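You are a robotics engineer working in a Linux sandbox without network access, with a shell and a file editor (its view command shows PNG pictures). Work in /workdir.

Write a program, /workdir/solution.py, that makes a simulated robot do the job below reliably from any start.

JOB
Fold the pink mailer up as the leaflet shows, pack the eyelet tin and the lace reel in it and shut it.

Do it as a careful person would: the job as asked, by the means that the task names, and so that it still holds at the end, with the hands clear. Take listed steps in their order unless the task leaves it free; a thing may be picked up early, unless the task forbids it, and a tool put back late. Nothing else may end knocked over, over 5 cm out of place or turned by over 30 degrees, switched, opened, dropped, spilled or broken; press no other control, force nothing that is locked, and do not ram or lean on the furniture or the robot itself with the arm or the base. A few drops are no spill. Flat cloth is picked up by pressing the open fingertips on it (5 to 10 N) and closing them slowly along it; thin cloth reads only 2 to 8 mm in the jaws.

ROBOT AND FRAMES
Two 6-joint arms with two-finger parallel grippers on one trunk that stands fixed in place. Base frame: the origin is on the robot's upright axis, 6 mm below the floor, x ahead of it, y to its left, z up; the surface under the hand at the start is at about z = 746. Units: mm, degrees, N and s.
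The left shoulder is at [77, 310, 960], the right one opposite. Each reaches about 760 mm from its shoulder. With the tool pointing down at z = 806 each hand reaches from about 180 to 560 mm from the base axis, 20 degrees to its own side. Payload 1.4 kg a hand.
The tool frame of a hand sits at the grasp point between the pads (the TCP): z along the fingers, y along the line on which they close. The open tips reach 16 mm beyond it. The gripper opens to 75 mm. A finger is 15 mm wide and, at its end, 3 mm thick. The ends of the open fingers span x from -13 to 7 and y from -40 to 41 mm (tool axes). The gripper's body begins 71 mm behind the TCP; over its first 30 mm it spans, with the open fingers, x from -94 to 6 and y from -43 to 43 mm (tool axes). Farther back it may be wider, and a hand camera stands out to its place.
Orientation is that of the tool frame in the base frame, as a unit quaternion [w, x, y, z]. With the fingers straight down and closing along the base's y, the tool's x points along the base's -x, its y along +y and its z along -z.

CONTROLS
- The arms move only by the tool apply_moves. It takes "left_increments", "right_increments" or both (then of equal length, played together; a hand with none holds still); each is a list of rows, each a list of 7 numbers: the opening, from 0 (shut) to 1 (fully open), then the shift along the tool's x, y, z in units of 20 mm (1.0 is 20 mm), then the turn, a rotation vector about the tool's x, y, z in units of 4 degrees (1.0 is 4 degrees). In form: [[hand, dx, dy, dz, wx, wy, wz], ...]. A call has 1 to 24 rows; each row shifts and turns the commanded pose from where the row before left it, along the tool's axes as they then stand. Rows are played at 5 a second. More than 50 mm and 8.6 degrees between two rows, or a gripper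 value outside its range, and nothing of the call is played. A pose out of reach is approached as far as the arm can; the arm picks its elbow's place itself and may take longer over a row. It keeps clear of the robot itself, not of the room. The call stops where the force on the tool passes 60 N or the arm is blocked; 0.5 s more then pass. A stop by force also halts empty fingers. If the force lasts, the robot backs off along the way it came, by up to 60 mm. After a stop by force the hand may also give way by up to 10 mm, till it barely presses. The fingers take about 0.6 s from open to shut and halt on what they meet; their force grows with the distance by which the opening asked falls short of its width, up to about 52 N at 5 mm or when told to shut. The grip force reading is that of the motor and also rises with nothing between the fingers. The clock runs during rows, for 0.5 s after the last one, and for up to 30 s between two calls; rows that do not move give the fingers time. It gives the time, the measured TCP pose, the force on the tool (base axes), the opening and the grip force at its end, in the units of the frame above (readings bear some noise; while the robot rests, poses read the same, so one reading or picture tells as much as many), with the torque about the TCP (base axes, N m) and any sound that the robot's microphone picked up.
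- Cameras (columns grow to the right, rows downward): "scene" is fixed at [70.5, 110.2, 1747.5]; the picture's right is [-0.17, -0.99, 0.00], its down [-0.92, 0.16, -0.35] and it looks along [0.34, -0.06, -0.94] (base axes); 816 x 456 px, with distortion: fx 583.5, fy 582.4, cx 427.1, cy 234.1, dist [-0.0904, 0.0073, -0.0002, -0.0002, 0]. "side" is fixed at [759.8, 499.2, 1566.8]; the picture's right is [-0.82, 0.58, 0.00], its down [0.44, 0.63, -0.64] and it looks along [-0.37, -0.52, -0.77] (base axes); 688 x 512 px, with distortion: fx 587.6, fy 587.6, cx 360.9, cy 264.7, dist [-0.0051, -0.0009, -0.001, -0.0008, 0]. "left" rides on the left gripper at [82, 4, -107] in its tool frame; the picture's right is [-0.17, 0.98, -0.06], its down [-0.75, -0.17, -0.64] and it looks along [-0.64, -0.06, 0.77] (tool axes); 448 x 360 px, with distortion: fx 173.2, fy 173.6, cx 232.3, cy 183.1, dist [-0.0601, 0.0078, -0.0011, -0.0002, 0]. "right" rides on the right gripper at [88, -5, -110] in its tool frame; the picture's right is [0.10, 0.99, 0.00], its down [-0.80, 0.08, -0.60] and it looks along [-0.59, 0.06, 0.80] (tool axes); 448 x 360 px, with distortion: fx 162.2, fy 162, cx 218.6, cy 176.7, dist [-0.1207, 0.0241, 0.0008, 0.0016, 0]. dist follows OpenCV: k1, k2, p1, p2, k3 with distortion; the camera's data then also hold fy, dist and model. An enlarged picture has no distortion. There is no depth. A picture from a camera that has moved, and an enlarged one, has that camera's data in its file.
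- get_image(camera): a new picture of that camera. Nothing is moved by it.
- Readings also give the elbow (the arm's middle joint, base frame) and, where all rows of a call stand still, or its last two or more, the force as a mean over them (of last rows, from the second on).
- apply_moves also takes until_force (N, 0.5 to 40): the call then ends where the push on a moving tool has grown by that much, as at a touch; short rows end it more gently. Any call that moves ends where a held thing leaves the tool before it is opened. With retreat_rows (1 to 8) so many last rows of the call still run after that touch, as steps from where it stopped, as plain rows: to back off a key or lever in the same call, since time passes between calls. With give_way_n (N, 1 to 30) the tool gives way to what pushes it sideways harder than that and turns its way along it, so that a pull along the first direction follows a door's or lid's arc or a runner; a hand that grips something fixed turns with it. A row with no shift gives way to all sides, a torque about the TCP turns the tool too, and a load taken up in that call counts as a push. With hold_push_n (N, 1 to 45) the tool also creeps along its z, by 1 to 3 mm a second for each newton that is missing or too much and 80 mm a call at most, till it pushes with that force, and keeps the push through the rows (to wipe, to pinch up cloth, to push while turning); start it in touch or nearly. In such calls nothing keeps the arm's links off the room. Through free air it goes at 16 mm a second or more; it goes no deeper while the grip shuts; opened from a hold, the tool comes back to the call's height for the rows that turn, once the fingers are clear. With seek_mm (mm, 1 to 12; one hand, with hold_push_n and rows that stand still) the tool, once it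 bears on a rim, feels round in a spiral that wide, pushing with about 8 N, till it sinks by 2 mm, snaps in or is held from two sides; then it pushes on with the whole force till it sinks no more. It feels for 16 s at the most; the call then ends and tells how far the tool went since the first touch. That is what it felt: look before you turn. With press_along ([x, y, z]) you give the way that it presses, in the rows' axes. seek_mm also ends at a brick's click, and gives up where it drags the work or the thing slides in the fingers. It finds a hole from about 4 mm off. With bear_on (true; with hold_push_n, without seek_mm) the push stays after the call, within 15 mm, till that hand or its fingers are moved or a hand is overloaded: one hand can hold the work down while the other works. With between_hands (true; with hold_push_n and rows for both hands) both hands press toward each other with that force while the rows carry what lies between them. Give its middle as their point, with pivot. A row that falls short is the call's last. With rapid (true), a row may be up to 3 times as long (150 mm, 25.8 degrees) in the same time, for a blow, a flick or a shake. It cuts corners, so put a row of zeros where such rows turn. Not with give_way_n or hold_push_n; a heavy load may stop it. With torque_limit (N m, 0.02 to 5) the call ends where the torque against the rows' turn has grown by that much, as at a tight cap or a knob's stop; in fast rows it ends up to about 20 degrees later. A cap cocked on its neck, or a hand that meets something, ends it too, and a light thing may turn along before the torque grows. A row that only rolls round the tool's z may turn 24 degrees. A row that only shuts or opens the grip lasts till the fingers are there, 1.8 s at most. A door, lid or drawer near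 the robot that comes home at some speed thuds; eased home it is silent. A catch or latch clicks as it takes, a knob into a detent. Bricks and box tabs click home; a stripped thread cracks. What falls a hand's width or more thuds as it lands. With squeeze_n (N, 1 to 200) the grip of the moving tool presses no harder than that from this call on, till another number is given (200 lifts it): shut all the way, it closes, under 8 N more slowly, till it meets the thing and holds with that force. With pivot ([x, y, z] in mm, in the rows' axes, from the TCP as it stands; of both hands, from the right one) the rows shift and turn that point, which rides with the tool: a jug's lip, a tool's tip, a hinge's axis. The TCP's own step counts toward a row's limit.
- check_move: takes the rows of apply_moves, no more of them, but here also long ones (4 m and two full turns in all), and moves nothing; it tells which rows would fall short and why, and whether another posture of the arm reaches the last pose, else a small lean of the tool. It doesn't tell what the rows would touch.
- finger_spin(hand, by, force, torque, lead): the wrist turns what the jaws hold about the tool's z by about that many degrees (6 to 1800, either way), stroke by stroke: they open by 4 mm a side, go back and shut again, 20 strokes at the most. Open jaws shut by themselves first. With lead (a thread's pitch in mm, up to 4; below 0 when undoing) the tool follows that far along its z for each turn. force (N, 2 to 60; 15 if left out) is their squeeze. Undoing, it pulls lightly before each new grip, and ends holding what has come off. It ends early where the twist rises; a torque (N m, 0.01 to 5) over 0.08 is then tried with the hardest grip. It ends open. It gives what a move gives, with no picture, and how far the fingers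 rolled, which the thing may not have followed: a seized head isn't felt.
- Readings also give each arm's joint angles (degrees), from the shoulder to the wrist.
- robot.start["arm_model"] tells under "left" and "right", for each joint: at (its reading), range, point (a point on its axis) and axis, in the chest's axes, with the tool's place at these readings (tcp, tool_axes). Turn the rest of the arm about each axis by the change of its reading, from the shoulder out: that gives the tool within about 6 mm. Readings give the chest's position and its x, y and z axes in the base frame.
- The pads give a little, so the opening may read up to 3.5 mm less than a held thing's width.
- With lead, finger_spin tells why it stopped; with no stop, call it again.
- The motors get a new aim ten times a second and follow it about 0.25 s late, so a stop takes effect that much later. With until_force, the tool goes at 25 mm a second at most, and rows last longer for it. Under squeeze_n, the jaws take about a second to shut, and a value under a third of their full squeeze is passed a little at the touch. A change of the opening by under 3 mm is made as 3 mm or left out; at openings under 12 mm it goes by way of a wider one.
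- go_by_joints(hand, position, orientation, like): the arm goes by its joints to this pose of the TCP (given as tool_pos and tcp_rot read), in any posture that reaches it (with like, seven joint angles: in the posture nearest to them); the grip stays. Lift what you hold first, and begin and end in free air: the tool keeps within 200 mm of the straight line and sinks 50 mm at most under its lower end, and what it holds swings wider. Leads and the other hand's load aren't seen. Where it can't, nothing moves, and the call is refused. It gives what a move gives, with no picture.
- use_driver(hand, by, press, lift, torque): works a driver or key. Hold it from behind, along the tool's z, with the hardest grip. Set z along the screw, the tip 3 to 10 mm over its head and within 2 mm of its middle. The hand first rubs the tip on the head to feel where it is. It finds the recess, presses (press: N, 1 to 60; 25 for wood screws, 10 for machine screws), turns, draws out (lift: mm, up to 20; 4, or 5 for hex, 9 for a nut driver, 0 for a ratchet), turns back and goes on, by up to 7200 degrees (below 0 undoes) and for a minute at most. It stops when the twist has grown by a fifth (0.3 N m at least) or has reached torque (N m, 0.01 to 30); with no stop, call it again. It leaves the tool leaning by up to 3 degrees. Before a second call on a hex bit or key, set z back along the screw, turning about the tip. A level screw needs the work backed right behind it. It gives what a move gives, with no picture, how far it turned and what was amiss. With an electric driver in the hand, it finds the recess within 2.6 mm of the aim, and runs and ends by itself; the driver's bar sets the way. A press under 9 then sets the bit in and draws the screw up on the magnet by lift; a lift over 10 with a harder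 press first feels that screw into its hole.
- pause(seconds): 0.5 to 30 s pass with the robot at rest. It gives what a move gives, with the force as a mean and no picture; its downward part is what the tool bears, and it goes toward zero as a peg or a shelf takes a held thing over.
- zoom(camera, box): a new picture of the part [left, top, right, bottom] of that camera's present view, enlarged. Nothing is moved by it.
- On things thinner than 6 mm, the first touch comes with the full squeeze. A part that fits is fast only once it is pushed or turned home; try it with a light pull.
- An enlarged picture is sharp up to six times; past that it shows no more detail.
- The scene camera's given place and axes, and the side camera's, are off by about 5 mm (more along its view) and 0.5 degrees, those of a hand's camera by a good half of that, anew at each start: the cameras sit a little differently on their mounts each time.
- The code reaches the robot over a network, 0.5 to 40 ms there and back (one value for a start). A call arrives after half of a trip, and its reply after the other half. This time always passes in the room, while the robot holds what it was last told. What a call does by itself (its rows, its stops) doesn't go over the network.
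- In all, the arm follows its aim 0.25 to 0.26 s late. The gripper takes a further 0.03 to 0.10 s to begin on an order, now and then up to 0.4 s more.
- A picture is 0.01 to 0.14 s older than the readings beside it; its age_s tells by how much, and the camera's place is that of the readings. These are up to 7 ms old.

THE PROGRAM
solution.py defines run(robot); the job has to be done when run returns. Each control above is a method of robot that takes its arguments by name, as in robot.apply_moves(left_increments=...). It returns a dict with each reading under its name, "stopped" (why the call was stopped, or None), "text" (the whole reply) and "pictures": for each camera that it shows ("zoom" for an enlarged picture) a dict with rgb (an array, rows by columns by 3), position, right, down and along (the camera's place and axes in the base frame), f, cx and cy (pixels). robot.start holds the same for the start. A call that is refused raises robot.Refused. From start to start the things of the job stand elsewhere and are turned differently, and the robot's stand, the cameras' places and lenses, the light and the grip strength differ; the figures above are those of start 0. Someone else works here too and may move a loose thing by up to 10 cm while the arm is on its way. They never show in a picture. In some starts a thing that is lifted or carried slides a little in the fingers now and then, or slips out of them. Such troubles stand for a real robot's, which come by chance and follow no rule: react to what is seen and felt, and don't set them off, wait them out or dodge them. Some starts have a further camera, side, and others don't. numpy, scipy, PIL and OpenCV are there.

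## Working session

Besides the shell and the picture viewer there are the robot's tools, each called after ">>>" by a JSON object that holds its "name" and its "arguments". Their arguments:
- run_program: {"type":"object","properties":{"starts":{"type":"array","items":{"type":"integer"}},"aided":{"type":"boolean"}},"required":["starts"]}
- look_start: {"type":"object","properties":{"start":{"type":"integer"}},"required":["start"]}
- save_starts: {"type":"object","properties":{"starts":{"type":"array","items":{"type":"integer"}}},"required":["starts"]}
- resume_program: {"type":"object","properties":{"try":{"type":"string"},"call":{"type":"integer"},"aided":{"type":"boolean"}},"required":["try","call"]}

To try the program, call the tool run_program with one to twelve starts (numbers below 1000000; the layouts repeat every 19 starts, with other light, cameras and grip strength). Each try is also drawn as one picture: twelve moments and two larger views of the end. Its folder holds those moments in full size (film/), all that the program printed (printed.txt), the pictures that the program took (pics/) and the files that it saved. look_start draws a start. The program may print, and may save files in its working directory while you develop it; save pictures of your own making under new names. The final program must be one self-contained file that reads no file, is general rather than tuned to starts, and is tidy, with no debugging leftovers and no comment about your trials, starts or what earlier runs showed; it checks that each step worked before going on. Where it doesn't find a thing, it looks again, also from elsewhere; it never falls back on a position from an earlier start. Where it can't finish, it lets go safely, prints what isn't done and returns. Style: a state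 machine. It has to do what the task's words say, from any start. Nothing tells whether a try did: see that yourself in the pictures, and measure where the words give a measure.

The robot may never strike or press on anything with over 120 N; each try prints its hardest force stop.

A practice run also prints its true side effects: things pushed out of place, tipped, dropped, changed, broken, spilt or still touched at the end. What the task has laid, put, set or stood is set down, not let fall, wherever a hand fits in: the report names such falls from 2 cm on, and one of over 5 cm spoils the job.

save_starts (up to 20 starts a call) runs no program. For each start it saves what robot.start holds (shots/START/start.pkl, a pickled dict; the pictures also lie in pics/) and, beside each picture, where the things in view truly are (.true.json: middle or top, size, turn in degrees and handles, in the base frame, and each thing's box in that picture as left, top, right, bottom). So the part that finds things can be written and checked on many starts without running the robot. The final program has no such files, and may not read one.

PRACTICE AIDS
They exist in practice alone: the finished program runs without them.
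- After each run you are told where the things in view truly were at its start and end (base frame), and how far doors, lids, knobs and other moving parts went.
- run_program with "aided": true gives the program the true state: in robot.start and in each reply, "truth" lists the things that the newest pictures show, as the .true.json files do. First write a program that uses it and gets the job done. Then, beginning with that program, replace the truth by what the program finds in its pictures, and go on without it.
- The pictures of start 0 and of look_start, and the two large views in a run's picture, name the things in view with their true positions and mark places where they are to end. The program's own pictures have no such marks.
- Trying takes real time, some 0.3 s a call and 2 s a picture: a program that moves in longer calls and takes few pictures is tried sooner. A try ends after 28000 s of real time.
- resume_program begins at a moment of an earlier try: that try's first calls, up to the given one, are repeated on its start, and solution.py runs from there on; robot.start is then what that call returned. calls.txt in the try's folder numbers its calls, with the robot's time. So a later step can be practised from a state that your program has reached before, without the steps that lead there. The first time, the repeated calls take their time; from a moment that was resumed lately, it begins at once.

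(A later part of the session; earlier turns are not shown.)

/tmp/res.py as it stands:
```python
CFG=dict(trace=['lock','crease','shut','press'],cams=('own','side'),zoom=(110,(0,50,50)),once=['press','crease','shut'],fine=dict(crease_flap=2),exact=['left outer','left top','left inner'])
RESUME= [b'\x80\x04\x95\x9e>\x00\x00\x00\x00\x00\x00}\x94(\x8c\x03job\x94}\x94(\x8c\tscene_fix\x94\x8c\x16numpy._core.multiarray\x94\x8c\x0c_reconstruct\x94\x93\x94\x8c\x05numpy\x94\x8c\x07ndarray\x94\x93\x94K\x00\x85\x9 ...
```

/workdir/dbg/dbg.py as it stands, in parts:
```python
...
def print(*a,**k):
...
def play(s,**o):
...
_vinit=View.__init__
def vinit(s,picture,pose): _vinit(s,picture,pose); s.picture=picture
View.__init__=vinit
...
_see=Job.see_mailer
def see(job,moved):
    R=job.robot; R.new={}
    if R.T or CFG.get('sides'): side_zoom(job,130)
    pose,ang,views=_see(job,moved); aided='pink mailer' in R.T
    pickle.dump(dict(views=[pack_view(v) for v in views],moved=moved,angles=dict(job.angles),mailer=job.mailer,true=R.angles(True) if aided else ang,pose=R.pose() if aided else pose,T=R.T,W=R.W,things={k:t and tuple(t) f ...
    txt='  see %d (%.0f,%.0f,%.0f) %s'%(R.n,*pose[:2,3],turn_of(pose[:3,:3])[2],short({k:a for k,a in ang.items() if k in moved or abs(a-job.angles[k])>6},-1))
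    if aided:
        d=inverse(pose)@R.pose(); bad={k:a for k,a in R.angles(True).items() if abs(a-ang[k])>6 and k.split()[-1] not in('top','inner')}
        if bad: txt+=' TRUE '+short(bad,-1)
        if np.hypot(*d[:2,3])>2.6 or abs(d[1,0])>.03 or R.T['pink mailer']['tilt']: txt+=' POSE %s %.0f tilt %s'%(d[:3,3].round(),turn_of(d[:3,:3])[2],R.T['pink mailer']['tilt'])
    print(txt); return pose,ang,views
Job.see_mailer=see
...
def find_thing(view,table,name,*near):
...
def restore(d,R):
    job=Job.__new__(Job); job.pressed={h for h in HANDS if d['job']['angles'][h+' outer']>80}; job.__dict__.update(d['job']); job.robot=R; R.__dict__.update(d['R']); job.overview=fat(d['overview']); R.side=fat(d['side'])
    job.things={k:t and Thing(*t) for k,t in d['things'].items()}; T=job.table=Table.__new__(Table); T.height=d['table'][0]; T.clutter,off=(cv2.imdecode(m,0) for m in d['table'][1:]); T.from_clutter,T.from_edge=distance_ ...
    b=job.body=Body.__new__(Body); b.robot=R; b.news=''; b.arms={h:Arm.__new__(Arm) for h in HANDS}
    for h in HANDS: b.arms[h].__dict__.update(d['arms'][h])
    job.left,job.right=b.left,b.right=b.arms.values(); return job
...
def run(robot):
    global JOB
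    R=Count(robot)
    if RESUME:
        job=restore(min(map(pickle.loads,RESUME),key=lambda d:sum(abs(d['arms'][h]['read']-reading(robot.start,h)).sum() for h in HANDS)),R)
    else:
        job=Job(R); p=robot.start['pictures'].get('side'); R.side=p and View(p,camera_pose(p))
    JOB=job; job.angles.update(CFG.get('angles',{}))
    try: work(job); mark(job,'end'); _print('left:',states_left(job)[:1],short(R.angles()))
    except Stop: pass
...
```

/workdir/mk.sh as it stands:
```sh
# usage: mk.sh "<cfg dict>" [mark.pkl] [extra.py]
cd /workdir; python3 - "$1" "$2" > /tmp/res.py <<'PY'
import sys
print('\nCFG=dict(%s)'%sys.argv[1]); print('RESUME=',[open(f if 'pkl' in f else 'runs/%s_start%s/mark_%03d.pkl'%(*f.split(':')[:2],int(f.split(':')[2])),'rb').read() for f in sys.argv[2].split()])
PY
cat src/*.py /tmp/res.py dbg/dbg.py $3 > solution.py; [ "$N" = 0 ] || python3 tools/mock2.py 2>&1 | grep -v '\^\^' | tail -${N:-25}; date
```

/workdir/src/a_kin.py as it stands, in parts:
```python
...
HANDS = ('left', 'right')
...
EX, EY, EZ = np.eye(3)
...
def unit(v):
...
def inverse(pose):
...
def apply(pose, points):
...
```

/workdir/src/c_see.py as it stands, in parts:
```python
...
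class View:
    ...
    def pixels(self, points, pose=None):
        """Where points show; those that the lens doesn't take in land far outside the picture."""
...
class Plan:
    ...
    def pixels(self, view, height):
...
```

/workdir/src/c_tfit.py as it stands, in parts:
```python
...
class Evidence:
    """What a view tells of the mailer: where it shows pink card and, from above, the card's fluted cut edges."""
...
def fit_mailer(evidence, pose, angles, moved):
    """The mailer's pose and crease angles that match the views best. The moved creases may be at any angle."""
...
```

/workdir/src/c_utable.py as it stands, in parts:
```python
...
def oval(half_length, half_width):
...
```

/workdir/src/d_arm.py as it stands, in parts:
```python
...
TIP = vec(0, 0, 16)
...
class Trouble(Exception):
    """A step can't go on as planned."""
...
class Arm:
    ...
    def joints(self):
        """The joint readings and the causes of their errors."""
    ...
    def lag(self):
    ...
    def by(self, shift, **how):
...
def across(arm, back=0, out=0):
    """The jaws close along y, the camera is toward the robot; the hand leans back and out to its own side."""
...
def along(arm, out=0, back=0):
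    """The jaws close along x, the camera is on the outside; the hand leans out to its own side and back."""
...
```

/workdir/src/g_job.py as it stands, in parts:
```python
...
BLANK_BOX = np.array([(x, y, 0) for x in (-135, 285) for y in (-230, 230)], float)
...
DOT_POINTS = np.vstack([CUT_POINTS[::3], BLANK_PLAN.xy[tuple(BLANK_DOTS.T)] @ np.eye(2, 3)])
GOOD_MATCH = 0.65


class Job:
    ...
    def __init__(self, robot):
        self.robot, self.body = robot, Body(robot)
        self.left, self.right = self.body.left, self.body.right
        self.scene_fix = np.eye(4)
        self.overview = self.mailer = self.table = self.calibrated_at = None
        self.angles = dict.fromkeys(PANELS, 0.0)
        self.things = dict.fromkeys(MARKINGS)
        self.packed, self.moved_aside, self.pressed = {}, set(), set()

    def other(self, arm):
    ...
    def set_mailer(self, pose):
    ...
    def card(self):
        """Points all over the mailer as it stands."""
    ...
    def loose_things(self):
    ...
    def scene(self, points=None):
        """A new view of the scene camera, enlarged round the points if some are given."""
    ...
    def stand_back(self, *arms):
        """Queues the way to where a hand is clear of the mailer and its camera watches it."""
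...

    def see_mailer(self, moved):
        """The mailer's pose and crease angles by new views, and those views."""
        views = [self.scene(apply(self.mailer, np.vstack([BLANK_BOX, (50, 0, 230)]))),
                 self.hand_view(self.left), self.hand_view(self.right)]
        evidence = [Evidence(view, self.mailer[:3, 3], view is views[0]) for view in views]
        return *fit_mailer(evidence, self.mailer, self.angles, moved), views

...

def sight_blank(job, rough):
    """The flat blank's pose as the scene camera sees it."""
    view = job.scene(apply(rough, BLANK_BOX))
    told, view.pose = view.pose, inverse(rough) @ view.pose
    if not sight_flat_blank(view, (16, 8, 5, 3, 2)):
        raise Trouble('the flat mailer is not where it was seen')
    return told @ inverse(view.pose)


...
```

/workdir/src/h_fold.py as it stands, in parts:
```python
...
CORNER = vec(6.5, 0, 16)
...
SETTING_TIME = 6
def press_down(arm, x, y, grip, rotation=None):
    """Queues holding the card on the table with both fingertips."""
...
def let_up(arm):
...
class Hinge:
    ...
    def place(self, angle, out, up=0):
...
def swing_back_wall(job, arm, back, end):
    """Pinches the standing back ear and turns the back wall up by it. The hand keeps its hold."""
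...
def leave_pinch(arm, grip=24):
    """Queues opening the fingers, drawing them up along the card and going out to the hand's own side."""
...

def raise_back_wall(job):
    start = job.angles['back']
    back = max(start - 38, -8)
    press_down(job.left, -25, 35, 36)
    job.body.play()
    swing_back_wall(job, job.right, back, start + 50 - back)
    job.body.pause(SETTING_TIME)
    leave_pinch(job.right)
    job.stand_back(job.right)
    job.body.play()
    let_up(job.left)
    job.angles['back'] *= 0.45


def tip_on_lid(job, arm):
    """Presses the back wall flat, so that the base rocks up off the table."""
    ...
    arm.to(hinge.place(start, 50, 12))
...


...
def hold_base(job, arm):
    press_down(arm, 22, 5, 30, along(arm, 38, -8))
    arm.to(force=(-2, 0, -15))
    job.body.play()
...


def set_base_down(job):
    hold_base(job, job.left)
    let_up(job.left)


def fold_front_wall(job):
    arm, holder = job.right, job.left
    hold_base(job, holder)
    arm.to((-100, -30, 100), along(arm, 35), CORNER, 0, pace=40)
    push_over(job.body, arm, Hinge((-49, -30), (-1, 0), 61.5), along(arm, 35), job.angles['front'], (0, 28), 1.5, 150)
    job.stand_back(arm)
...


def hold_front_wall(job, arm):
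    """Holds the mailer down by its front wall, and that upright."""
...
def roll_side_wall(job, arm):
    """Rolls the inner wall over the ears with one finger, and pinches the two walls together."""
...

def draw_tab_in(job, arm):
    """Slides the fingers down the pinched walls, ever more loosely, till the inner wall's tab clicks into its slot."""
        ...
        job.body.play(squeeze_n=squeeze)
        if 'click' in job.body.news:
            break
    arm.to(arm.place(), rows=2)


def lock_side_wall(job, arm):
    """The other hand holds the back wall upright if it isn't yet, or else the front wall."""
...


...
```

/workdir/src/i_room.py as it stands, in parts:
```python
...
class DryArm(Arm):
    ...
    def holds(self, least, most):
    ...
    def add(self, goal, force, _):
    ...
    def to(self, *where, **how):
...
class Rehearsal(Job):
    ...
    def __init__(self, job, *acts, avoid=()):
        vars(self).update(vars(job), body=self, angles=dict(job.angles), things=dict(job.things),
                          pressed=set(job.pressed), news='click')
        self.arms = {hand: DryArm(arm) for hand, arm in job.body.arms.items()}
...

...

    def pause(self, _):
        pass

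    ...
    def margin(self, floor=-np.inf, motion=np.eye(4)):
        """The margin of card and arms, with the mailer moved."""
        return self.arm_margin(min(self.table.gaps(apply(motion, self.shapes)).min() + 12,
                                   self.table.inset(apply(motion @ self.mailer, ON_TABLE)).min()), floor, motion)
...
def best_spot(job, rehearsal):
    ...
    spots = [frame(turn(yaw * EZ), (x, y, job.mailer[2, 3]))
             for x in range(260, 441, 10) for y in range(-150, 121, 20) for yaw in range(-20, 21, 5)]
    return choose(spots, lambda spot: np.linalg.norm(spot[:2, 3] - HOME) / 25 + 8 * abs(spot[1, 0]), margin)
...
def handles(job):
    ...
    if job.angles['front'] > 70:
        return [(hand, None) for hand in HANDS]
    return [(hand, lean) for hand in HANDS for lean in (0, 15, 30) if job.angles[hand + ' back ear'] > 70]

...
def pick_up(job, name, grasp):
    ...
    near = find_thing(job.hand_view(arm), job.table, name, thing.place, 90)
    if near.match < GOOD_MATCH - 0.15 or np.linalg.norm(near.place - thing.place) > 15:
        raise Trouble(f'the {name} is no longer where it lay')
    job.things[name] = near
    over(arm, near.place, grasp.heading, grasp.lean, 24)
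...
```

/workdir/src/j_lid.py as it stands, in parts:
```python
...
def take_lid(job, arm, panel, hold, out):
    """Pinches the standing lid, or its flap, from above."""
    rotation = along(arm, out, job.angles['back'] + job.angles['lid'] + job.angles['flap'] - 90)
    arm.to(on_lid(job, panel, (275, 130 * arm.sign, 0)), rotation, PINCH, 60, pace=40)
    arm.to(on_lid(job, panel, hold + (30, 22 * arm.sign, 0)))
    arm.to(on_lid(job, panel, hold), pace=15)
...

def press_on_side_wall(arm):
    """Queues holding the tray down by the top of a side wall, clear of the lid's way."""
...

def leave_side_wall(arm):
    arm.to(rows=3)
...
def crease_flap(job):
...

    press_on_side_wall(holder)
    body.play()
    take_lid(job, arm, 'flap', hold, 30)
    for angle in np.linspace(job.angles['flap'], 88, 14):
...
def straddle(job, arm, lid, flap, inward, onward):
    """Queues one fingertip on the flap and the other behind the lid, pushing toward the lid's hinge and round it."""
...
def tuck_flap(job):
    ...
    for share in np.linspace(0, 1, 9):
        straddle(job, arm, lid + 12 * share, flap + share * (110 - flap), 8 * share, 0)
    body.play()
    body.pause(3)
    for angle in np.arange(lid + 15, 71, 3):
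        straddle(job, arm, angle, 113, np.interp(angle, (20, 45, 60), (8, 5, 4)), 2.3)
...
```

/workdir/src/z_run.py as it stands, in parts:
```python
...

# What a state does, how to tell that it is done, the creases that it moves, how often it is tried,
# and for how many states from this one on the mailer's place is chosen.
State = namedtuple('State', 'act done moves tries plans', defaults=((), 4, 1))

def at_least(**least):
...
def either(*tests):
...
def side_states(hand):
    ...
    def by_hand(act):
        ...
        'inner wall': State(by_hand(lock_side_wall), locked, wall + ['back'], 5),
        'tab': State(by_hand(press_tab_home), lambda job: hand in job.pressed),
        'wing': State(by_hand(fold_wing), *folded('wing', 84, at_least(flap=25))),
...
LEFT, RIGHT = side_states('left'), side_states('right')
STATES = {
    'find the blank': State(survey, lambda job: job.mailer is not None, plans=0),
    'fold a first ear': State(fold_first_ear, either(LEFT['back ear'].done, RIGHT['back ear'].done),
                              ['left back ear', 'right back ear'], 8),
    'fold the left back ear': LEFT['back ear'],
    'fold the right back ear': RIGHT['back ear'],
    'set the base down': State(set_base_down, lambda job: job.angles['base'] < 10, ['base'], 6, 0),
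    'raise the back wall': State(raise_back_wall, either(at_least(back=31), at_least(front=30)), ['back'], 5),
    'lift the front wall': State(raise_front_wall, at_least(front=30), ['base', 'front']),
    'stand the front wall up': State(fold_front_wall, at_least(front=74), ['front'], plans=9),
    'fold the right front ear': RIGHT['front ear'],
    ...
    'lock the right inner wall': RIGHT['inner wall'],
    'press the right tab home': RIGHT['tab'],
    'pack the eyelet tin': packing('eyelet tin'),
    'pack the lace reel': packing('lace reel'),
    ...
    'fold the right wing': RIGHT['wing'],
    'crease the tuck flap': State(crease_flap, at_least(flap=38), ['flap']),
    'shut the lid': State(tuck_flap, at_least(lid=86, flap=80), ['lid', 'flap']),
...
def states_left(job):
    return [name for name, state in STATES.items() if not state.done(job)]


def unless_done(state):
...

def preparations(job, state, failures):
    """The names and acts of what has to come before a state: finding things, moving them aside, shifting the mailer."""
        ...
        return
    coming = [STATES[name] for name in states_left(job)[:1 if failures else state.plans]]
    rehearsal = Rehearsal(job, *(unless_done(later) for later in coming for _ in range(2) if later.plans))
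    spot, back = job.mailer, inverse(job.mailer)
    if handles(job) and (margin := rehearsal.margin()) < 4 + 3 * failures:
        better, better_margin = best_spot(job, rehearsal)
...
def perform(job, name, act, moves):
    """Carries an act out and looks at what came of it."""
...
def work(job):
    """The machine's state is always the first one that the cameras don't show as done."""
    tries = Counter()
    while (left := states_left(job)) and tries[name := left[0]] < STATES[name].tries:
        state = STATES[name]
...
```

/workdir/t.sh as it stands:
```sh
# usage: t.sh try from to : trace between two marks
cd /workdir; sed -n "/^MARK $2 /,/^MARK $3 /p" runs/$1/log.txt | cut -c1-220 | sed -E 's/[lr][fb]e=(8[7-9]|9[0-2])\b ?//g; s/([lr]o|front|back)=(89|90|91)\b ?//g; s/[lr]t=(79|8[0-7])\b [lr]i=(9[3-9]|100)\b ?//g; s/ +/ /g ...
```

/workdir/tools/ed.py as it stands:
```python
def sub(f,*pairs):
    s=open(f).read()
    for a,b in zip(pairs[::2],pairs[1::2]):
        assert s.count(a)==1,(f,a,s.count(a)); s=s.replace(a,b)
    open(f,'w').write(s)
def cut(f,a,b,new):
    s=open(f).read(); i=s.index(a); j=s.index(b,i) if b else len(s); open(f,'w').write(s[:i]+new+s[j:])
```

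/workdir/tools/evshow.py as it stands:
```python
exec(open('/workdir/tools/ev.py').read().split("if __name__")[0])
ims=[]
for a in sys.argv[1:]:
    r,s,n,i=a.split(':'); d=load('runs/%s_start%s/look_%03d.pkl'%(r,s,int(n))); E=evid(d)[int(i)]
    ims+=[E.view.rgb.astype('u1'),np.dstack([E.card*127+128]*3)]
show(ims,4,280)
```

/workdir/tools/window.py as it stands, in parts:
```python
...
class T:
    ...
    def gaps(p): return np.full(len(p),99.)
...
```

```bash
cd /workdir && python3 - <<'E'
exec(open('tools/ed.py').read())
# ---- job
sub('src/g_job.py',"""        self.packed, self.moved_aside, self.pressed = {}, set(), set()
""","""        self.packed, self.moved_aside, self.clicked = {}, set(), set()
        self.failures = 0
""")
cut('src/g_job.py',"    def see_mailer(self, moved):","def sight_blank",'''    def see_mailer(self, moved, *arms):
        """The mailer's pose and crease angles by new views from above and from these hands, and the view from above."""
        above = self.scene(apply(self.mailer, np.vstack([BLANK_BOX, (50, 0, 230)])))
        evidence = [Evidence(view, self.mailer[:3, 3], view is above) for view in (above, *map(self.hand_view, arms))]
        return *fit_mailer(evidence, self.mailer, self.angles, moved), above

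    def glance(self, crease, holder):
        """Looks where the mailer has got to while a hand holds it by this panel."""
        pose, angles, _ = self.see_mailer([crease], self.other(holder))
        if np.linalg.norm(pose[:3, 3] - self.mailer[:3, 3]) < 20:
            self.set_mailer(pose)
            self.angles[crease] = angles[crease]

    def look(self, moved=()):
        """Takes the hands clear and looks at the mailer and the things. A thing that is hidden keeps its place."""
        self.stand_back(self.left, self.right)
        self.body.play()
        pose, self.angles, above = self.see_mailer(moved, self.left, self.right)
        self.set_mailer(pose)
        for name, thing in self.loose_things().items():
            if not self.spot(name, above, thing.place, 170) and self.in_sight(above, thing.place):
                self.things[name] = None

    def in_sight(self, view, place):
        """Tells whether a view shows a thing at this place, with no hand and no lid before it."""
        lid = self.card()[self.card()[:, 2] > self.table.height + 70]
        balls = [(lid, np.full(len(lid), -20))] + [arm.balls(arm.joints()[0]) for arm in (self.left, self.right)]
        ray = unit(view.pose[:3, 3] - place)
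        return (view.holds(view.pixels(place + oval(45, 45)[0])).all()
                and all((np.linalg.norm(np.cross(middles - place, ray), axis=1) > radii + 40).all() for middles, radii in balls))

    def spot(self, name, view, *near):
        """Looks for a thing in a view, and notes where it is. Tells whether it was found."""
        thing = find_thing(view, self.table, name, *near)
        expected = near and np.linalg.norm(thing.place - near[0]) < 15
        if thing.match < (FAIR_MATCH if expected else GOOD_MATCH) or near and not self.in_sight(view, thing.place):
            return False
        self.things[name] = thing
        x, y, _ = apply(inverse(self.mailer), thing.place)
        if abs(x) < 35 and abs(y) < 55 and min(self.angles[hand + ' outer'] for hand in HANDS) > 80:
            self.packed[name] = y
        return True


''')
sub('src/g_job.py',"GOOD_MATCH = 0.65\n","GOOD_MATCH, FAIR_MATCH = 0.65, 0.5\n")
sub('src/i_room.py',"""    if near.match < GOOD_MATCH - 0.15 or np.linalg.norm(near.place - thing.place) > 15:
        raise Trouble(f'the {name} is no longer where it lay')
""","""    if near.match < FAIR_MATCH or np.linalg.norm(near.place - thing.place) > 15:
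        job.things[name] = None
        raise Trouble(f'the {name} is no longer where it lay')
""","pressed=set(job.pressed)","clicked=set(job.clicked)","""    def pause(self, _):
""","""    def pause(self, *_):
""","self.table.gaps(apply(motion, self.shapes)).min() + 12","self.table.gaps(apply(motion, self.shapes)).min() + 3",
"for y in range(-150, 121, 20) for yaw in range(-20, 21, 5)]","for y in range(-210, 151, 20) for yaw in range(-35, 36, 5)]",
"""        return [(hand, None) for hand in HANDS]
""","""        return [(hand, None) for hand in HANDS if job.angles['lid'] < 25 and not 20 < job.angles[hand + ' outer'] < 80]
""")
# ---- folding
cut('src/h_fold.py',"def raise_back_wall(job):","def tip_on_lid",'''def bend_back_wall(job, arm):
    """One stroke that leaves the back wall standing more steeply."""
    start = job.angles['back']
    back = max(start - 38, -8)
    swing_back_wall(job, arm, back, start + 50 - back)
    job.body.pause(SETTING_TIME)
    leave_pinch(arm)
    job.stand_back(arm)
    job.body.play()
    job.angles['back'] *= 0.48


def raise_back_wall(job):
    press_down(job.left, -25, 35, 36)
    job.body.play()
    bend_back_wall(job, job.right)
    let_up(job.left)


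''')
sub('src/h_fold.py',"press_down(arm, 22, 5, 30, along(arm, 38, -8))","press_down(arm, 28, 5 * arm.sign, 26, along(arm, 38, -11))",
'''def set_base_down(job):
    hold_base(job, job.left)
    let_up(job.left)
''','''def set_base_down(job):
    """Rocks a mailer that has tipped on its lid back. If it tips again, its back wall is bent up further."""
    holder = min(job.left, job.right, key=lambda arm: job.angles[arm.hand + ' outer'] > 20)
    hold_base(job, holder)
    if job.failures:
        bend_back_wall(job, job.other(holder))
    let_up(holder)
''',
"(0, 28), 1.5, 150)","(0, 30), 1.5, 153)")
cut('src/h_fold.py',"def lock_side_wall(job, arm):",None,'''def hold_walls_upright(job, holder):
    """Holds the back wall upright by its ear or, where a locked side wall already does that, the front wall."""
    if job.angles[holder.hand + ' outer'] < 80:
        swing_back_wall(job, holder, job.angles['back'] - 38, 89)
        job.glance('back', holder)
    else:
        hold_front_wall(job, holder)
    job.body.news = ''


def lock_side_wall(job, arm):
    holder, s = job.other(arm), arm.sign
    job.clicked.discard(arm.hand)
    hold_walls_upright(job, holder)
    roll_side_wall(job, arm)
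    draw_tab_in(job, arm)
    for grip, height in ((36, 12), (50, 25), (74, 50), (74, 85)):
        arm.to((-12, 85 * s, height), across(arm, 25, height / 5), (6.5, s * grip / 2, 16), grip, pace=10, rows=2)
    arm.by((0, 60 * s, 40))
    job.stand_back(arm)
    job.body.play()
    leave_pinch(holder)
    job.angles.update({arm.hand + ' outer': 90, arm.hand + ' top': 87, arm.hand + ' inner': 93})


def press_on_side_wall(job, arm, force):
    """Sets both fingertips on the top of a side wall and presses."""
    s = arm.sign
    arm.to((-9, 74.5 * s, 67.5))
    job.body.play()
    arm.by(arm.lag() * (0, 1, 1) - (0, 2 * s * (job.failures % 2), 6), force=-EZ, pace=2)
    arm.to(force=-2 * EZ, rows=2)
    arm.to(force=(0, -s, -force), rows=int(force / 4))
    job.body.play()
    if arm.place()[2] < 42:
        arm.to(arm.place() + (0, 15 * s, 10), rows=2)
        job.body.play()
        raise Trouble(f'the {arm.hand} fingers slipped off the side wall')


def press_tab_home(job, arm):
    """Seats a side wall's tab in its slot by pressing on the wall's top."""
    holder, beside = job.other(arm), ((-15, 155 * arm.sign, 95), along(arm, 20, 15))
    hold_walls_upright(job, holder)
    arm.to(*beside, TIP, 24, pace=40)
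    arm.to((-9, 80 * arm.sign, 80), along(arm, 3))
    press_on_side_wall(job, arm, 30 if job.failures else 22)
    heard_click(job, arm)
    arm.to(rows=3)
    arm.by(15 * EZ, pace=8)
    arm.to(*beside)
    job.stand_back(arm)
    job.body.play()
    leave_pinch(holder)
''')
sub('src/h_fold.py','''def draw_tab_in(job, arm):''','''def heard_click(job, arm):
    if 'click' in job.body.news:
        job.clicked.add(arm.hand)
    return arm.hand in job.clicked


def draw_tab_in(job, arm):''',"        if 'click' in job.body.news:\n            break","        if heard_click(job, arm):\n            break")
# ---- lid
cut('src/j_lid.py',"def press_on_side_wall(arm):","def leave_side_wall",'''def hold_side_wall(job, arm):
    """Holds the tray down by the top of a side wall, clear of the lid's way."""
    arm.to((-9, 110 * arm.sign, 95), along(arm, 55), CORNER, 56, pace=40)
    press_on_side_wall(job, arm, 14)


''')
sub('src/j_lid.py',"    press_on_side_wall(holder)\n    body.play()\n","    hold_side_wall(job, holder)\n","    press_on_side_wall(holder)\n    first","    hold_side_wall(job, holder)\n    first",
"straddle(job, arm, lid + 12 * share,","straddle(job, arm, lid + share * (ajar - lid),","np.arange(lid + 15, 71, 3)","np.arange(ajar + 3, 71, 3)",
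"job.angles['flap']\n    hold_side_wall","job.angles['flap']\n    ajar = min(lid + 12, 35)\n    hold_side_wall")
# ---- states
sub('src/z_run.py',"""how often it is tried,
# and for how many states from this one on the mailer's place is chosen.
State = namedtuple('State', 'act done moves tries plans', defaults=((), 4, 1))""","""how often it is tried,
# for how many states from this one on the mailer's place is chosen, and whether the work can go on without it.
State = namedtuple('State', 'act done moves tries plans optional', defaults=((), 4, 1, False))""",
"State(by_hand(press_tab_home), lambda job: hand in job.pressed),","State(by_hand(press_tab_home), lambda job: hand in job.clicked, ['back'], 1, optional=True),",
"""    'raise the back wall': State(raise_back_wall, either(at_least(back=31), at_least(front=30)), ['back'], 5),
    'lift the front wall': State(raise_front_wall, at_least(front=30), ['base', 'front']),
""","""    'raise the back wall': State(raise_back_wall, either(at_least(back=30), at_least(front=65)), ['back'], 6),
    'lift the front wall': State(raise_front_wall, at_least(front=30), ['base', 'front', 'back']),
    'steady the back wall': State(raise_back_wall, either(at_least(back=43), at_least(front=65)), ['back'], 1, optional=True),
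""",
"""    'press the right tab home': RIGHT['tab'],
""","""    'press the right tab home': RIGHT['tab']._replace(tries=2),
    'press the left tab again': LEFT['tab']._replace(tries=2),
""","State(crease_flap, at_least(flap=38), ['flap'])","State(crease_flap, either(at_least(flap=38), at_least(flap=22, lid=25)), ['flap'])",
"""    return [name for name, state in STATES.items() if not state.done(job)]
""","""    return [name for name, state in STATES.items()
            if not (state.done(job) or state.optional and job.tries[name] >= state.tries)]
""","def preparations(job, state, failures):","def preparations(job, state):","[:1 if failures else","[:1 if job.failures else","4 + 3 * failures","4 + 3 * job.failures")
cut('src/z_run.py',"    tries = Counter()\n","\n\ndef run",'''    tries = job.tries
    while (left := states_left(job)) and tries[name := left[0]] < STATES[name].tries:
        state, job.failures = STATES[name], tries[name]
        for step, act in preparations(job, state):
            if tries[name, tries[name], step] < 3:
                tries[name, tries[name], step] += 1
                perform(job, step, act, ())
                break
        else:
            perform(job, name, state.act, state.moves)
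            tries[name] += 1
    if left:
        print('Not done: ' + ', '.join(left))
    else:
        print('The mailer is folded, packed and shut.', *(f'Its {hand} tab gave no click.' for hand in set(HANDS) - job.clicked))
''')
sub('src/g_job.py',"        self.failures = 0\n","        self.tries, self.failures = Counter(), 0\n")
# ---- dbg
sub('dbg/dbg.py',"def see(job,moved):","def see(job,moved,*arms):","pose,ang,views=_see(job,moved);","VIEWS.clear(); pose,ang,above=_see(job,moved,*arms); views=VIEWS[:];","print(txt); return pose,ang,views","print(txt); return pose,ang,above",
"def vinit(s,picture,pose): _vinit(s,picture,pose); s.picture=picture","VIEWS=[]\ndef vinit(s,picture,pose): _vinit(s,picture,pose); s.picture=picture; VIEWS.append(s); del VIEWS[:-3]",
"job.pressed={h for h in HANDS if d['job']['angles'][h+' outer']>80};","job.clicked={h for h in HANDS if d['job']['angles'][h+' outer']>80}; job.tries=Counter(); job.failures=0;",
"    JOB=job; job.angles","    if RESUME and CFG.get('fresh',1): job.tries=Counter()\n    JOB=job; job.angles")
E
time N=45 sh mk.sh ""
```

```text
find the blank
Traceback (most recent call last):
  File "/workdir/tools/mock2.py", line 47, in <module>
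    r=R(); S.run(r); print('mock time',round(r.t))
  File "/workdir/solution.py", line 2294, in run
    try: work(job); mark(job,'end'); _print('left:',states_left(job)[:1],short(R.angles()))
  File "/workdir/solution.py", line 2154, in work
    perform(job, name, state.act, state.moves)
  File "/workdir/solution.py", line 2275, in perform
    _perform(job,name,*a)
  File "/workdir/solution.py", line 2134, in perform
    job.look(moves)
  File "/workdir/solution.py", line 2248, in look
    _look(job,*a); R=job.robot; old=R.__dict__.get('things',{})
  File "/workdir/solution.py", line 955, in look
    pose, self.angles, above = self.see_mailer(moved, self.left, self.right)
TypeError: <lambda>() takes 2 positional arguments but 4 were given
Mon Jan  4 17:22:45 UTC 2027
real	0m1.560s
user	0m1.372s
sys	0m0.103s
```

```bash
cd /workdir && cat tools/mock2.py | cut -c1-260; cat tools/first.py | head -20 | cut -c1-260
```

```text
"""dry run of solution.py: kinematic checks and clearances. args: layout number or mark.pkl"""
import sys,pickle,os,traceback,json,glob; sys.path[:0]=['/workdir','/workdir/tools']; ARG=(sys.argv[1:] or ['3'])[0]; PK=os.path.abspath(ARG) if 'pkl' in ARG else None; K=0 if PK else int(ARG); os.chdir('/tmp'); os.environ['OMP_NUM_THREADS']='1'
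import solution as S, numpy as np, hand as H
from scipy.spatial.transform import Rotation
if PK: S.RESUME=[open(PK,'rb').read()]
QUIET=os.environ.get('Q')
S.print=lambda *a,**k: print(*a) if a[0] in('TROUBLE','  choose') or ': ' in a[0] else None
class R:
    Refused=FloatingPointError
    def __init__(s):
        s.start=pickle.load(open(f'/workdir/shots/{K}/start.pkl','rb')); s.r={k:v for k,v in s.start.items() if k!='pictures'}; s.r['text']=''; s.T={h:S.reading(s.r,h) for h in S.HANDS}; s.t=0
    def apply_moves(s,**k):
        s.r=dict(s.r); s.t+=.5+.2*max(len(k.get(h+'_increments',[])) for h in S.HANDS)
        for h,a in S.JOB.body.arms.items():
            T=S.chain(h,a.q)[0]; q=Rotation.from_matrix(T[:3,:3]).as_quat(); s.r[h+'_tcp_rot']=[q[3],*q[:3]]; s.r[h+'_tool_pos']=T[:3,3]; s.r[h+'_gripper_width']=a.grip or (46 if 'pack' in S.CUR else 0)
        return s.r
    def pause(s,seconds): s.t+=seconds; return s.r
    def get_image(s,**k): return dict(s.r,pictures=s.start['pictures'])
    def zoom(s,camera,box): return dict(s.r,pictures={'zoom':s.start['pictures'][camera]})
_p=S._play; SEEN=set()
def play(b,**o):
    job=S.JOB; worst={}; paths=[[q for *_,q in a.queue] or [a.q] for a in b.arms.values()]
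    for i in range(max(map(len,paths))): worst['arms']=min(worst.get('arms',99),S.arm_gap(*(a.balls(2*q-a.read_joints(q)[0]) for a,p in zip(b.arms.values(),paths) for q in [p[min(i,len(p)-1)]])))
    for h,a in b.arms.items():
        for e in a.queue:
            aim,g,q=e; qt=q+(a.errors*S.error_causes(h,q)).sum(0); P=S.inverse(job.mailer)@a.stand@S.chain(h,qt)[0]; qa,room=S.joints_for(h,aim); fast=id(aim) in FAST
            m=H.gaps(P,round(g/3)*3,job.angles,tip=17 if fast else -10) if fast or not QUIET else {'low':99}; m['low']-=15; m['chest']=S.chest_gap(S.arm_balls(h,qa))-22; m['room']=room+3
            mid,rad=a.balls(qt); m['clutter']=(job.table.gaps(mid)-rad).min()+12
            for k,v in m.items(): k=h[0]+' '+k+'!'*(fast and k in S.PANELS); worst[k]=min(worst.get(k,99),v)
    w={k:round(v) for k,v in worst.items() if v<3 and (S.CUR,k) not in SEEN}; SEEN.update((S.CUR,k) for k in w)
    if w: print('  warn',' '.join('%s:%d'%(f.name,f.lineno) for f in traceback.extract_stack() if f.name not in('play','<module>','run','<lambda>','work','perform')),w)
    _p(b,**o)
FAST={}; _to=S.Arm.to
def to(a,*x,**k):
    n=len(a.queue); _to(a,*x,**k)
    if k.get('pace')==40 and type(a) is S.Arm: FAST.update({id(e[0]):e for e in a.queue[n:]})
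S.Arm.to=to
S._play=play; S.Body.check_apart=lambda s:None; S.Arm.holds=lambda *a:True; S.peek=lambda *a:None; S.mark=lambda j,n:(None if QUIET and n in S.STATES else print(n),setattr(S,'CUR',n))
S.Job.see_mailer=lambda j,m:(j.mailer,j.angles,[None]); S.find_thing=lambda v,t,n,*a:S.JOB.things[n]
def survey(job):
    th={t['name']:t for f in glob.glob(f'/workdir/shots/{K}/pics/*.true.json') for t in json.load(open(f))['things']}; m=th['pink mailer']; v=job.overview=job.scene()
    M,_=S.find_flat_blank(v,S.vec(400,0),m['centre'][2]); job.table=S.Table(v,M); job.set_mailer(M); job.calibrated_at=M[:3,3]
    for n in job.things: t=job.things[n]=S.Thing(1,S.vec(*(th[n]['centre']+M[:3,3]-m['centre'])[:2],job.table.height),th[n]['yaw'],1); job.table.free(t.place)
    S.park(job.body,job.left,job.right)
S.STATES['find the blank']=S.STATES['find the blank']._replace(act=survey)
S.calibrate=lambda job,m:setattr(job,'calibrated_at',m[:3,3])
r=R(); S.run(r); print('mock time',round(r.t))
import sys,pickle,glob; sys.path[:0]=['/workdir']; import solution as S, numpy as np
from solution import *
class R: pass
S.print=lambda *a,**k:None
def load(f): return restore(pickle.load(open(f,'rb')),R())
def parts(r):
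    w={}
    for stops in r.stages:
        both=[]
        for arm,goal,point,force,work in stops:
            q,room=arm.joints_at(goal); read=arm.read_joints(q)[0]; b=arm.balls(q); both.append(b)
            for k,v in dict(room=2*room+4,elbow=q[2]-46,clut=(r.table.gaps(b[0])-b[1]).min()+12,chest=chest_gap(arm_balls(arm.hand,read+arm.yielding(read,point,force)))-26).items(): w[arm.hand[0]+k]=min(w.get(arm.hand[0]+k,99),v)
        if len(both)==2: w['arms']=min(w.get('arms',99),arm_gap(*both)+4)
    return {k:round(v) for k,v in w.items() if v<10}
if __name__=='__main__':
    job=load(sys.argv[1]); S._print(job.mailer[:3,3])
    for h in HANDS:
        for st in [((0,50),0,20),((0,50),0,-20),((80,60),20,20),((80,60),40,45),((80,60),40,60)]:
            S._print(h,st,parts(Rehearsal(job,lambda d:fold_back_ear(d,d.arms[h],*st))))
```

```bash
cd /workdir && sed -i "s/S.Job.see_mailer=lambda j,m:(j.mailer,j.angles,\[None\])/S.Job.see_mailer=lambda j,*m:(j.mailer,j.angles,j.overview)/" tools/mock2.py && time N=70 sh mk.sh "" | cut -c1-170
```

```text
  warn fold_front_ear:1357 hold_front_wall:1292 pinch:1067 {'l front': -1}
  warn fold_front_ear:1358 sweep_flat:1339 lead:1311 {'r right front ear': -1}
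  warn fold_front_ear:1358 sweep_flat:1347 {'r front': -1}
fold the left front ear
  warn fold_front_ear:1357 hold_front_wall:1292 pinch:1067 {'r front': -1}
  warn fold_front_ear:1358 sweep_flat:1339 lead:1311 {'l left front ear': -1}
  warn fold_front_ear:1358 sweep_flat:1347 {'l front': -1}
  choose best_spot (370,-90,0) m=10 1s
shift the mailer
  choose shift_mailer ('left', None) m=10 0s
raise the left outer wall
  warn lift_side_wall:1378 hold_front_wall:1292 pinch:1067 {'r front': -1}
  choose best_spot (390,-30,-5) m=10 0s
shift the mailer
  choose shift_mailer ('right', None) m=10 0s
  warn shift_mailer:1736 slide_mailer:1713 hold_front_wall:1292 pinch:1067 {'r front': -1}
lock the left inner wall
  warn lock_side_wall:1488 roll_side_wall:1442 {'l left inner': -1}
  warn lock_side_wall:1488 roll_side_wall:1445 {'l lid': 2, 'l left wing': 2}
  warn lock_side_wall:1488 roll_side_wall:1451 {'l left front ear': -1}
  choose best_spot (400,-30,0) m=10 0s
shift the mailer
  choose shift_mailer ('left', None) m=10 0s
press the left tab home
raise the right outer wall
  warn lift_side_wall:1378 hold_front_wall:1292 pinch:1067 {'l front': -1}
lock the right inner wall
  warn lock_side_wall:1487 hold_walls_upright:1480 hold_front_wall:1292 pinch:1067 {'l front': -1}
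  warn lock_side_wall:1488 roll_side_wall:1442 {'r right inner': -1}
  warn lock_side_wall:1488 roll_side_wall:1445 {'r lid': 2, 'r right wing': 2}
  warn lock_side_wall:1488 roll_side_wall:1451 {'r right front ear': -1}
  choose best_spot (390,-30,0) m=-7 4s
press the right tab home
  warn press_tab_home:1517 hold_walls_upright:1480 hold_front_wall:1292 pinch:1067 {'l front': -1}
  warn press_tab_home:1520 press_on_side_wall:1503 {'arms': -11}
  choose best_spot (390,-30,0) m=-9 4s
press the right tab home
  choose best_spot (390,-30,0) m=-7 4s
press the left tab again
  warn press_tab_home:1517 hold_walls_upright:1480 hold_front_wall:1292 pinch:1067 {'r front': -1}
  warn press_tab_home:1520 press_on_side_wall:1503 {'arms': -11}
  choose best_spot (390,-30,0) m=-9 4s
press the left tab again
pack the eyelet tin
  choose pack_grasp left h-7 l35 w42 a0 m=-11 0s
  warn pack:1882 carry_out:1819 {'l clutter': -11}
  warn look:2248 look:954 {'l left front ear': 2, 'l left top': 1, 'l left inner': 1}
pack the lace reel
  choose pack_grasp right h-3 l35 w49 a0 m=10 0s
  warn look:2248 look:954 {'r right front ear': 2, 'r right top': 1, 'r right inner': 1}
fold the left wing
  warn fold_wing:1918 take_lid:1913 pinch:1067 {'r lid': 2, 'r flap': -2}
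  warn fold_wing:1921 sweep_flat:1339 lead:1311 {'l left wing': -1}
  warn fold_wing:1921 sweep_flat:1347 {'l flap': -1, 'l lid': -1}
fold the right wing
  warn fold_wing:1918 take_lid:1913 pinch:1067 {'l lid': 2, 'l flap': -2}
  warn fold_wing:1921 sweep_flat:1339 lead:1311 {'r right wing': -1}
  warn fold_wing:1921 sweep_flat:1347 {'r flap': -1, 'r lid': -1}
crease the tuck flap
  warn crease_flap:1949 take_lid:1913 pinch:1067 {'r flap': -2}
  choose best_spot (380,-30,0) m=10 0s
shift the mailer
  choose shift_mailer ('left', None) m=10 0s
  warn shift_mailer:1736 slide_mailer:1713 hold_front_wall:1290 {'l left wing': -1}
  warn shift_mailer:1736 slide_mailer:1722 {'l flap': 0}
shut the lid
  warn tuck_flap:1988 {'r flap': -1}
end
left: [] 
mock time 868
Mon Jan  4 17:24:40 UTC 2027
real	1m44.399s
user	1m43.114s
sys	0m0.215s
```

```bash
cd /workdir && python3 - <<'E'
exec(open('tools/ed.py').read())
cut('src/h_fold.py',"def hold_walls_upright(job, holder):","    roll_side_wall(job, arm)\n    draw",'''def hold_back_wall(job, holder):
    swing_back_wall(job, holder, job.angles['back'] - 38, 89)
    job.glance('back', holder)


def lock_side_wall(job, arm):
    """The other hand holds the back wall upright or, where a locked side wall already does that, the front wall."""
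    holder, s = job.other(arm), arm.sign
    (hold_back_wall if job.angles[holder.hand + ' outer'] < 80 else hold_front_wall)(job, holder)
    job.clicked.discard(arm.hand)
    job.body.news = ''
''')
cut('src/h_fold.py',"def press_tab_home(job, arm):",None,'''def press_tab_home(job, arm):
    """Seats a side wall's tab in its slot by pressing on the wall's top."""
    holder, beside = job.other(arm), ((-15, 155 * arm.sign, 95), along(arm, 20, 15))
    if held := job.angles[holder.hand + ' outer'] < 20:
        hold_back_wall(job, holder)
    job.body.news = ''
    arm.to(*beside, TIP, 24, pace=40)
    arm.to((-9, 80 * arm.sign, 80), along(arm, 3))
    press_on_side_wall(job, arm, 32 if job.failures else 24)
    heard_click(job, arm)
    arm.to(rows=3)
    arm.by(15 * EZ, pace=8)
    arm.to(*beside)
    job.stand_back(arm)
    job.body.play()
    if held:
        leave_pinch(holder)
''')
E
N=0 sh mk.sh "trace=['crease','shut'],cams=('side',),zoom=(130,(0,0,80))" "077:1:538 077:15:493"
```

```text
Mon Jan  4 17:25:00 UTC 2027
```

>>> {"name": "resume_program", "arguments": {"try": "077_start1", "call": 538, "aided": true}}

```text
start 1: the program ran to its end; ended at 1091 s after 106 calls; force stops 0; side effects: none; picture: runs/083_start1/film.png
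truly, at the start (base frame, mm): pink mailer middle [266.0, 50.0, 742.0], turned -93.0 degrees; eyelet tin middle [370.0, 323.0, 749.0], turned -50.0 degrees; pink mailer inside top [270.0, 50.0, 744.0], turned -93.0 degrees; lace reel middle [392.0, -189.0, 750.0], turned 140.0 degrees; pink mailer right outer wall middle [261.0, -59.0, 742.0], turned to -0.0 degrees (shut 90.0, open 0.0); pink mailer right wall top middle [259.0, -92.0, 742.0], turned to -0.0 degrees (shut 90.0, open 0.0); pink mailer right back ear middle [340.0, -50.0, 742.0], turned to 0.0 degrees (shut 90.0, open 0.0); pink mailer right inner wall middle [258.0, -125.0, 742.0], turned to -0.0 degrees (shut 90.0, open 0.0); pink mailer left inner wall middle [275.0, 226.0, 742.0], turned to -0.0 degrees (shut 90.0, open 0.0); pink mailer right front ear middle [184.0, -42.0, 742.0], turned to -0.0 degrees (shut 90.0, open 0.0); pink mailer left wall top middle [273.0, 193.0, 742.0], turned to -0.0 degrees (shut 90.0, open 0.0); pink mailer left back ear middle [349.0, 143.0, 742.0], turned to 0.0 degrees (shut 90.0, open 0.0); pink mailer back wall middle [346.0, 46.0, 742.0], turned to -0.0 degrees (shut 90.0, open 0.0); pink mailer left outer wall middle [272.0, 159.0, 742.0], turned to -0.0 degrees (shut 90.0, open 0.0); pink mailer front wall middle [187.0, 54.0, 742.0], turned to 0.0 degrees (shut 90.0, open 0.0); pink mailer right lid wing middle [419.0, -46.0, 742.0], turned to 0.0 degrees (shut 90.0, open 0.0)
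truly, at the end (base frame, mm): pink mailer middle [354.0, -28.0, 742.0], turned -91.0 degrees; eyelet tin middle [356.0, 7.0, 752.0], turned -1.0 degrees; pink mailer inside top [358.0, -28.0, 744.0], turned -91.0 degrees; lace reel middle [351.0, -57.0, 753.0], turned 131.0 degrees; yellow baby t-shirt middle [341.0, -371.0, 762.0], its own corners (two of the hem, then the upper outer ends) [[293.0, -458.0, 743.0], [340.0, -437.0, 762.0], [446.0, -436.0, 744.0], [291.0, -285.0, 742.0]], the middle of its top edge [431.0, -387.0, 749.0], 26% lying open; pink mailer right wall top middle [353.0, -103.0, 804.0], turned to 85.5 degrees (shut 90.0, open 0.0); pink mailer left wall top middle [355.0, 47.0, 803.0], turned to 93.9 degrees (shut 90.0, open 0.0); pink mailer right outer wall middle [353.0, -107.0, 773.0], turned to 89.6 degrees (shut 90.0, open 0.0); pink mailer left outer wall middle [355.0, 50.0, 773.0], turned to 89.6 degrees (shut 90.0, open 0.0); pink mailer right inner wall middle [353.0, -100.0, 774.0], turned to 93.8 degrees (shut 90.0, open 0.0); pink mailer right lid wing middle [355.0, -93.0, 779.0], turned to 95.0 degrees (shut 90.0, open 0.0); pink mailer left inner wall middle [355.0, 43.0, 773.0], turned to 85.4 degrees (shut 90.0, open 0.0); pink mailer left lid wing middle [357.0, 36.0, 779.0], turned to 96.0 degrees (shut 90.0, open 0.0); mailer leaflet middle [607.0, 201.0, 874.0], turned -71.0 degrees; rose button middle [425.0, 421.0, 749.0], turned 145.0 degrees; thumb nut middle [328.0, 418.0, 747.0], turned 141.0 degrees
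truly, parts that move: pink mailer right outer wall turns from 90 (shut) to 0 (open) degrees: -0 at the start, -0 to 89.6 on the way, 89.6 at the end; pink mailer right wall top turns from 90 (shut) to 0 (open) degrees: -0 at the start, -0 to 85.5 on the way, 85.5 at the end; pink mailer right back ear turns from 90 (shut) to 0 (open) degrees: 0 at the start, 0 to 0 on the way, 0 at the end; pink mailer right inner wall turns from 90 (shut) to 0 (open) degrees: -0 at the start, -0 to 93.8 on the way, 93.8 at the end; pink mailer left inner wall turns from 90 (shut) to 0 (open) degrees: -0 at the start, -0 to 98 on the way, 85.4 at the end; pink mailer right front ear turns from 90 (shut) to 0 (open) degrees: -0 at the start, -0 to 89.4 on the way, 89.4 at the end; pink mailer left wall top turns from 90 (shut) to 0 (open) degrees: -0 at the start, -0 to 95.6 on the way, 93.9 at the end; pink mailer left back ear turns from 90 (shut) to 0 (open) degrees: 0 at the start, 0 to 91.2 on the way, 89.6 at the end
left: [] front=89 back=91 lid=92 flap=88 lfe=90 lbe=90 lw=96 lo=90 lt=94 li=85 rfe=89 rbe=89 rw=95 ro=90 rt=86 ri=94
```

```bash
cd /workdir && sh t.sh 083_start1 538 9999 | sed -E 's/[lr]w=[0-9]+ ?//g; s/[lr][ti]=[0-9]+ ?//g' | cut -c1-170 | head -50
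```

```text
MARK 538 crease the tuck flap t=908
press_on l -9,74,68 off 6,3,1 F 0,0,0 w55 | == 540 [1 0 0.] 0 
press_on l -9,72,60 off 2,6,-2 F -0,-1,-14 w55 | == 542 [1 0 0.] 0 
take_lid r 47,-25,191 off -0,-2,4 F 0,0,0 w60 | == 544 [1 0 0.] 0 
pinch r 47,-25,191 off 0,-2,2 F 0,0,0 w2 | == 546 [1 0 0.] 0 
crease_f l -9,72,60 off 1,7,-3 F -1.2,-0,-14 w55 | r 29,-25,162 off 0,-4,1 F 1.2,0,0 w3 | == 548 [1 0 1.] 0 back=88 lid=-7 flap=88 
crease_f l -9,72,60 off 2,6,-3 F 0,0,-14 w56 | r -16,-125,212 off 0,1,4 F 0,0,0 w46 | == 551 [1 0 0.] 0 flap=50 
 see 556 (412,-13,-3) flap=53 TRUE 
 thing 556 reel 0.96 [405 -37.] -2 err [-4 1.]
 thing 556 tin 0.80 [411 19.] -1 err [-5 -1.]
 choose best_spot (390,-30,0) m=10 0s
MARK 556 shift the mailer t=942
 choose shift_mailer ('left', None) m=10 0s
 see 565 (398,-24,1) rbe=107 TRUE 
MARK 565 shut the lid t=963
press_on l -9,74,68 off 5,2,1 F 0,0,0 w56 | == 567 [1 1 0.] 0 flap=50 
press_on l -9,73,60 off 4,4,-2 F -0,-1,-14 w56 | == 569 [1 1 0.] 0 flap=50 
tuck_fla r 37,12,192 off 2,-1,5 F 0,0,0 w40 | == 571 [1 1 0.] 0 flap=50 
tuck_fla l -9,73,60 off 3,5,-2 F -0.9,-0,-14 w56 | r 7,12,142 off 7,-6,-2 F 1.7,0,-7.8 w27 | == 573 [1 1 0.] 0 lid=9 flap=113 
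tuck_fla l -9,73,60 off 3,5,-2 F -0.5,-0,-14 w56 | r -8,12,131 off 7,-7,-5 F 1,0,-7.7 w27 | == 576 [1 1 0.] 0 lid=18 flap=125 
tuck_fla l -9,73,60 off 3,5,-2 F -0.9,-0,-14 w56 | r -22,12,117 off 12,-7,1 F 1.7,0,-6.2 w28 | == 578 [1 1 0.] 0 lid=25 flap=127 
tuck_fla l -9,73,60 off 3,5,-2 F -1,-0,-14 w56 | r -32,12,101 off 13,-6,6 F 2.1,0,-4.9 w31 | == 580 [1 1 0.] 0 lid=34 flap=125 
tuck_fla l -9,73,60 off 2,5,-2 F -1.2,-0,-14 w56 | r -38,12,84 off 15,-7,8 F 2.4,0,-4 w35 | == 582 [1 1 0.] -1 lid=40 flap=130 
tuck_fla l -9,73,60 off 2,5,-2 F -1.5,-0,-14 w56 | r -41,12,70 off 16,-6,11 F 2.9,0,-3.5 w38 | == 584 [1 1 0.] -1 lid=46 flap=132 
tuck_fla l -9,103,85 off 5,2,-1 F 0,0,0 w56 | r -9,12,63 off 15,-7,19 F 0,0,-8 w66 | == 586 [-0 -0 0.] -1 lid=55 flap=105 
 TEXT 588 ['stopped in row 6 (right hand): the held thing left the tool; the commanded pose is now the measured one']
 see 593 (376,-23,0) lid=29 flap=68 TRUE 
MARK 593 shut the lid t=1008
press_on l -9,74,68 off 3,1,3 F 0,0,0 w56 | == 595 [2 1 0.] 0 lid=27 flap=69 
press_on l -9,71,59 off 3,3,0 F -0,-1,-14 w56 | == 597 [2 1 0.] 0 lid=27 flap=69 
tuck_fla r -12,12,164 off -1,-1,-0 F 0,0,0 w40 | == 599 [2 1 0.] 0 lid=27 flap=69 
tuck_fla l -9,71,59 off 1,1,-2 F -2.3,-0,-14 w55 | r -21,12,120 off 5,-5,-6 F 4.6,0,-6.6 w30 | == 601 [2 1 0.] 0 lid=36 flap=116 
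 TEXT 603 ['stopped in row 1 (right hand): the held thing left the tool; the commanded pose is now the measured one']
tuck_fla l -9,71,59 off 2,-0,-2 F -0.9,-0,-14 w56 | r -23,12,116 off -1,-4,-8 F 1.8,0,-6 w29 | == 605 [4 0 0.] -3 lid=44 flap=111 
tuck_fla l -9,71,59 off 1,-1,-3 F -1,-0,-14 w56 | r -33,12,99 off 5,-5,-1 F 2.1,0,-4.8 w32 | == 607 [4 0 0.] -3 lid=48 flap=116 
tuck_fla l -9,71,59 off 1,-1,-3 F -1.2,-0,-14 w56 | r -39,12,82 off 11,-5,10 F 2.5,0,-3.9 w34 | == 609 [4 0 0.] -3 lid=50 flap=116 
tuck_fla l -9,71,59 off 2,-0,-3 F -1.4,-0,-14 w56 | r -41,12,72 off 12,-3,13 F 2.8,0,-3.6 w38 | == 611 [4 0 0.] -3 lid=51 flap=116 
tuck_fla l -9,101,84 off -5,3,-6 F 0,0,0 w56 | r -10,12,63 off 20,0,23 F 0,0,-8 w67 | == 613 [2 4 0.] -3 lid=51 flap=103 
 see 619 (362,-21,-1) lid=28 flap=74 TRUE 
MARK 619 shut the lid t=1051
press_on l -9,74,68 off -0,3,-4 F 0,0,0 w56 | == 621 [0 1 0.] -0 lid=29 flap=72 
press_on l -9,71,65 off -2,8,-8 F -0,-1,-14 w56 | == 623 [1 1 0.] 1 lid=29 flap=72 
tuck_fla r -15,12,160 off -2,0,-0 F 0,0,0 w40 | == 625 [1 1 0.] 1 lid=29 flap=72 
tuck_fla l -9,71,65 off -3,8,-8 F -2.3,-0,-14 w56 | r -21,12,120 off 6,-6,-10 F 4.6,0,-6.6 w29 | == 627 [1 1 0.] 1 lid=38 flap=125 
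tuck_fla l -9,71,65 off -2,8,-8 F -0.9,-0,-14 w56 | r -23,12,116 off 1,-5,-9 F 1.8,0,-6 w29 | == 630 [1 1 0.] 1 lid=42 flap=122 
tuck_fla l -9,71,65 off -2,8,-8 F -1,-0,-14 w56 | r -33,12,99 off 5,-6,-5 F 2.1,0,-4.8 w32 | == 632 [1 1 0.] 1 lid=48 flap=124 
tuck_fla l -9,71,65 off -3,8,-8 F -1.2,-0,-14 w56 | r -39,12,82 off 5,-5,-1 F 2.5,0,-3.9 w36 | == 634 [1 1 0.] 1 lid=57 flap=121 
tuck_fla l -9,71,65 off -3,8,-8 F -1.4,-0,-14 w56 | r -41,12,72 off 7,-7,1 F 2.8,0,-3.6 w36 | == 636 [1 1 0.] 1 lid=62 flap=122 
tuck_fla l -9,101,90 off -3,3,-5 F 0,0,0 w56 | r -10,12,63 off -2,-12,-5 F 0,0,-8 w67 | == 638 [-2 -2 0.] 1 lid=92 flap=88 
 see 644 (359,-24,-0) lid=97 flap=87 TRUE 
```

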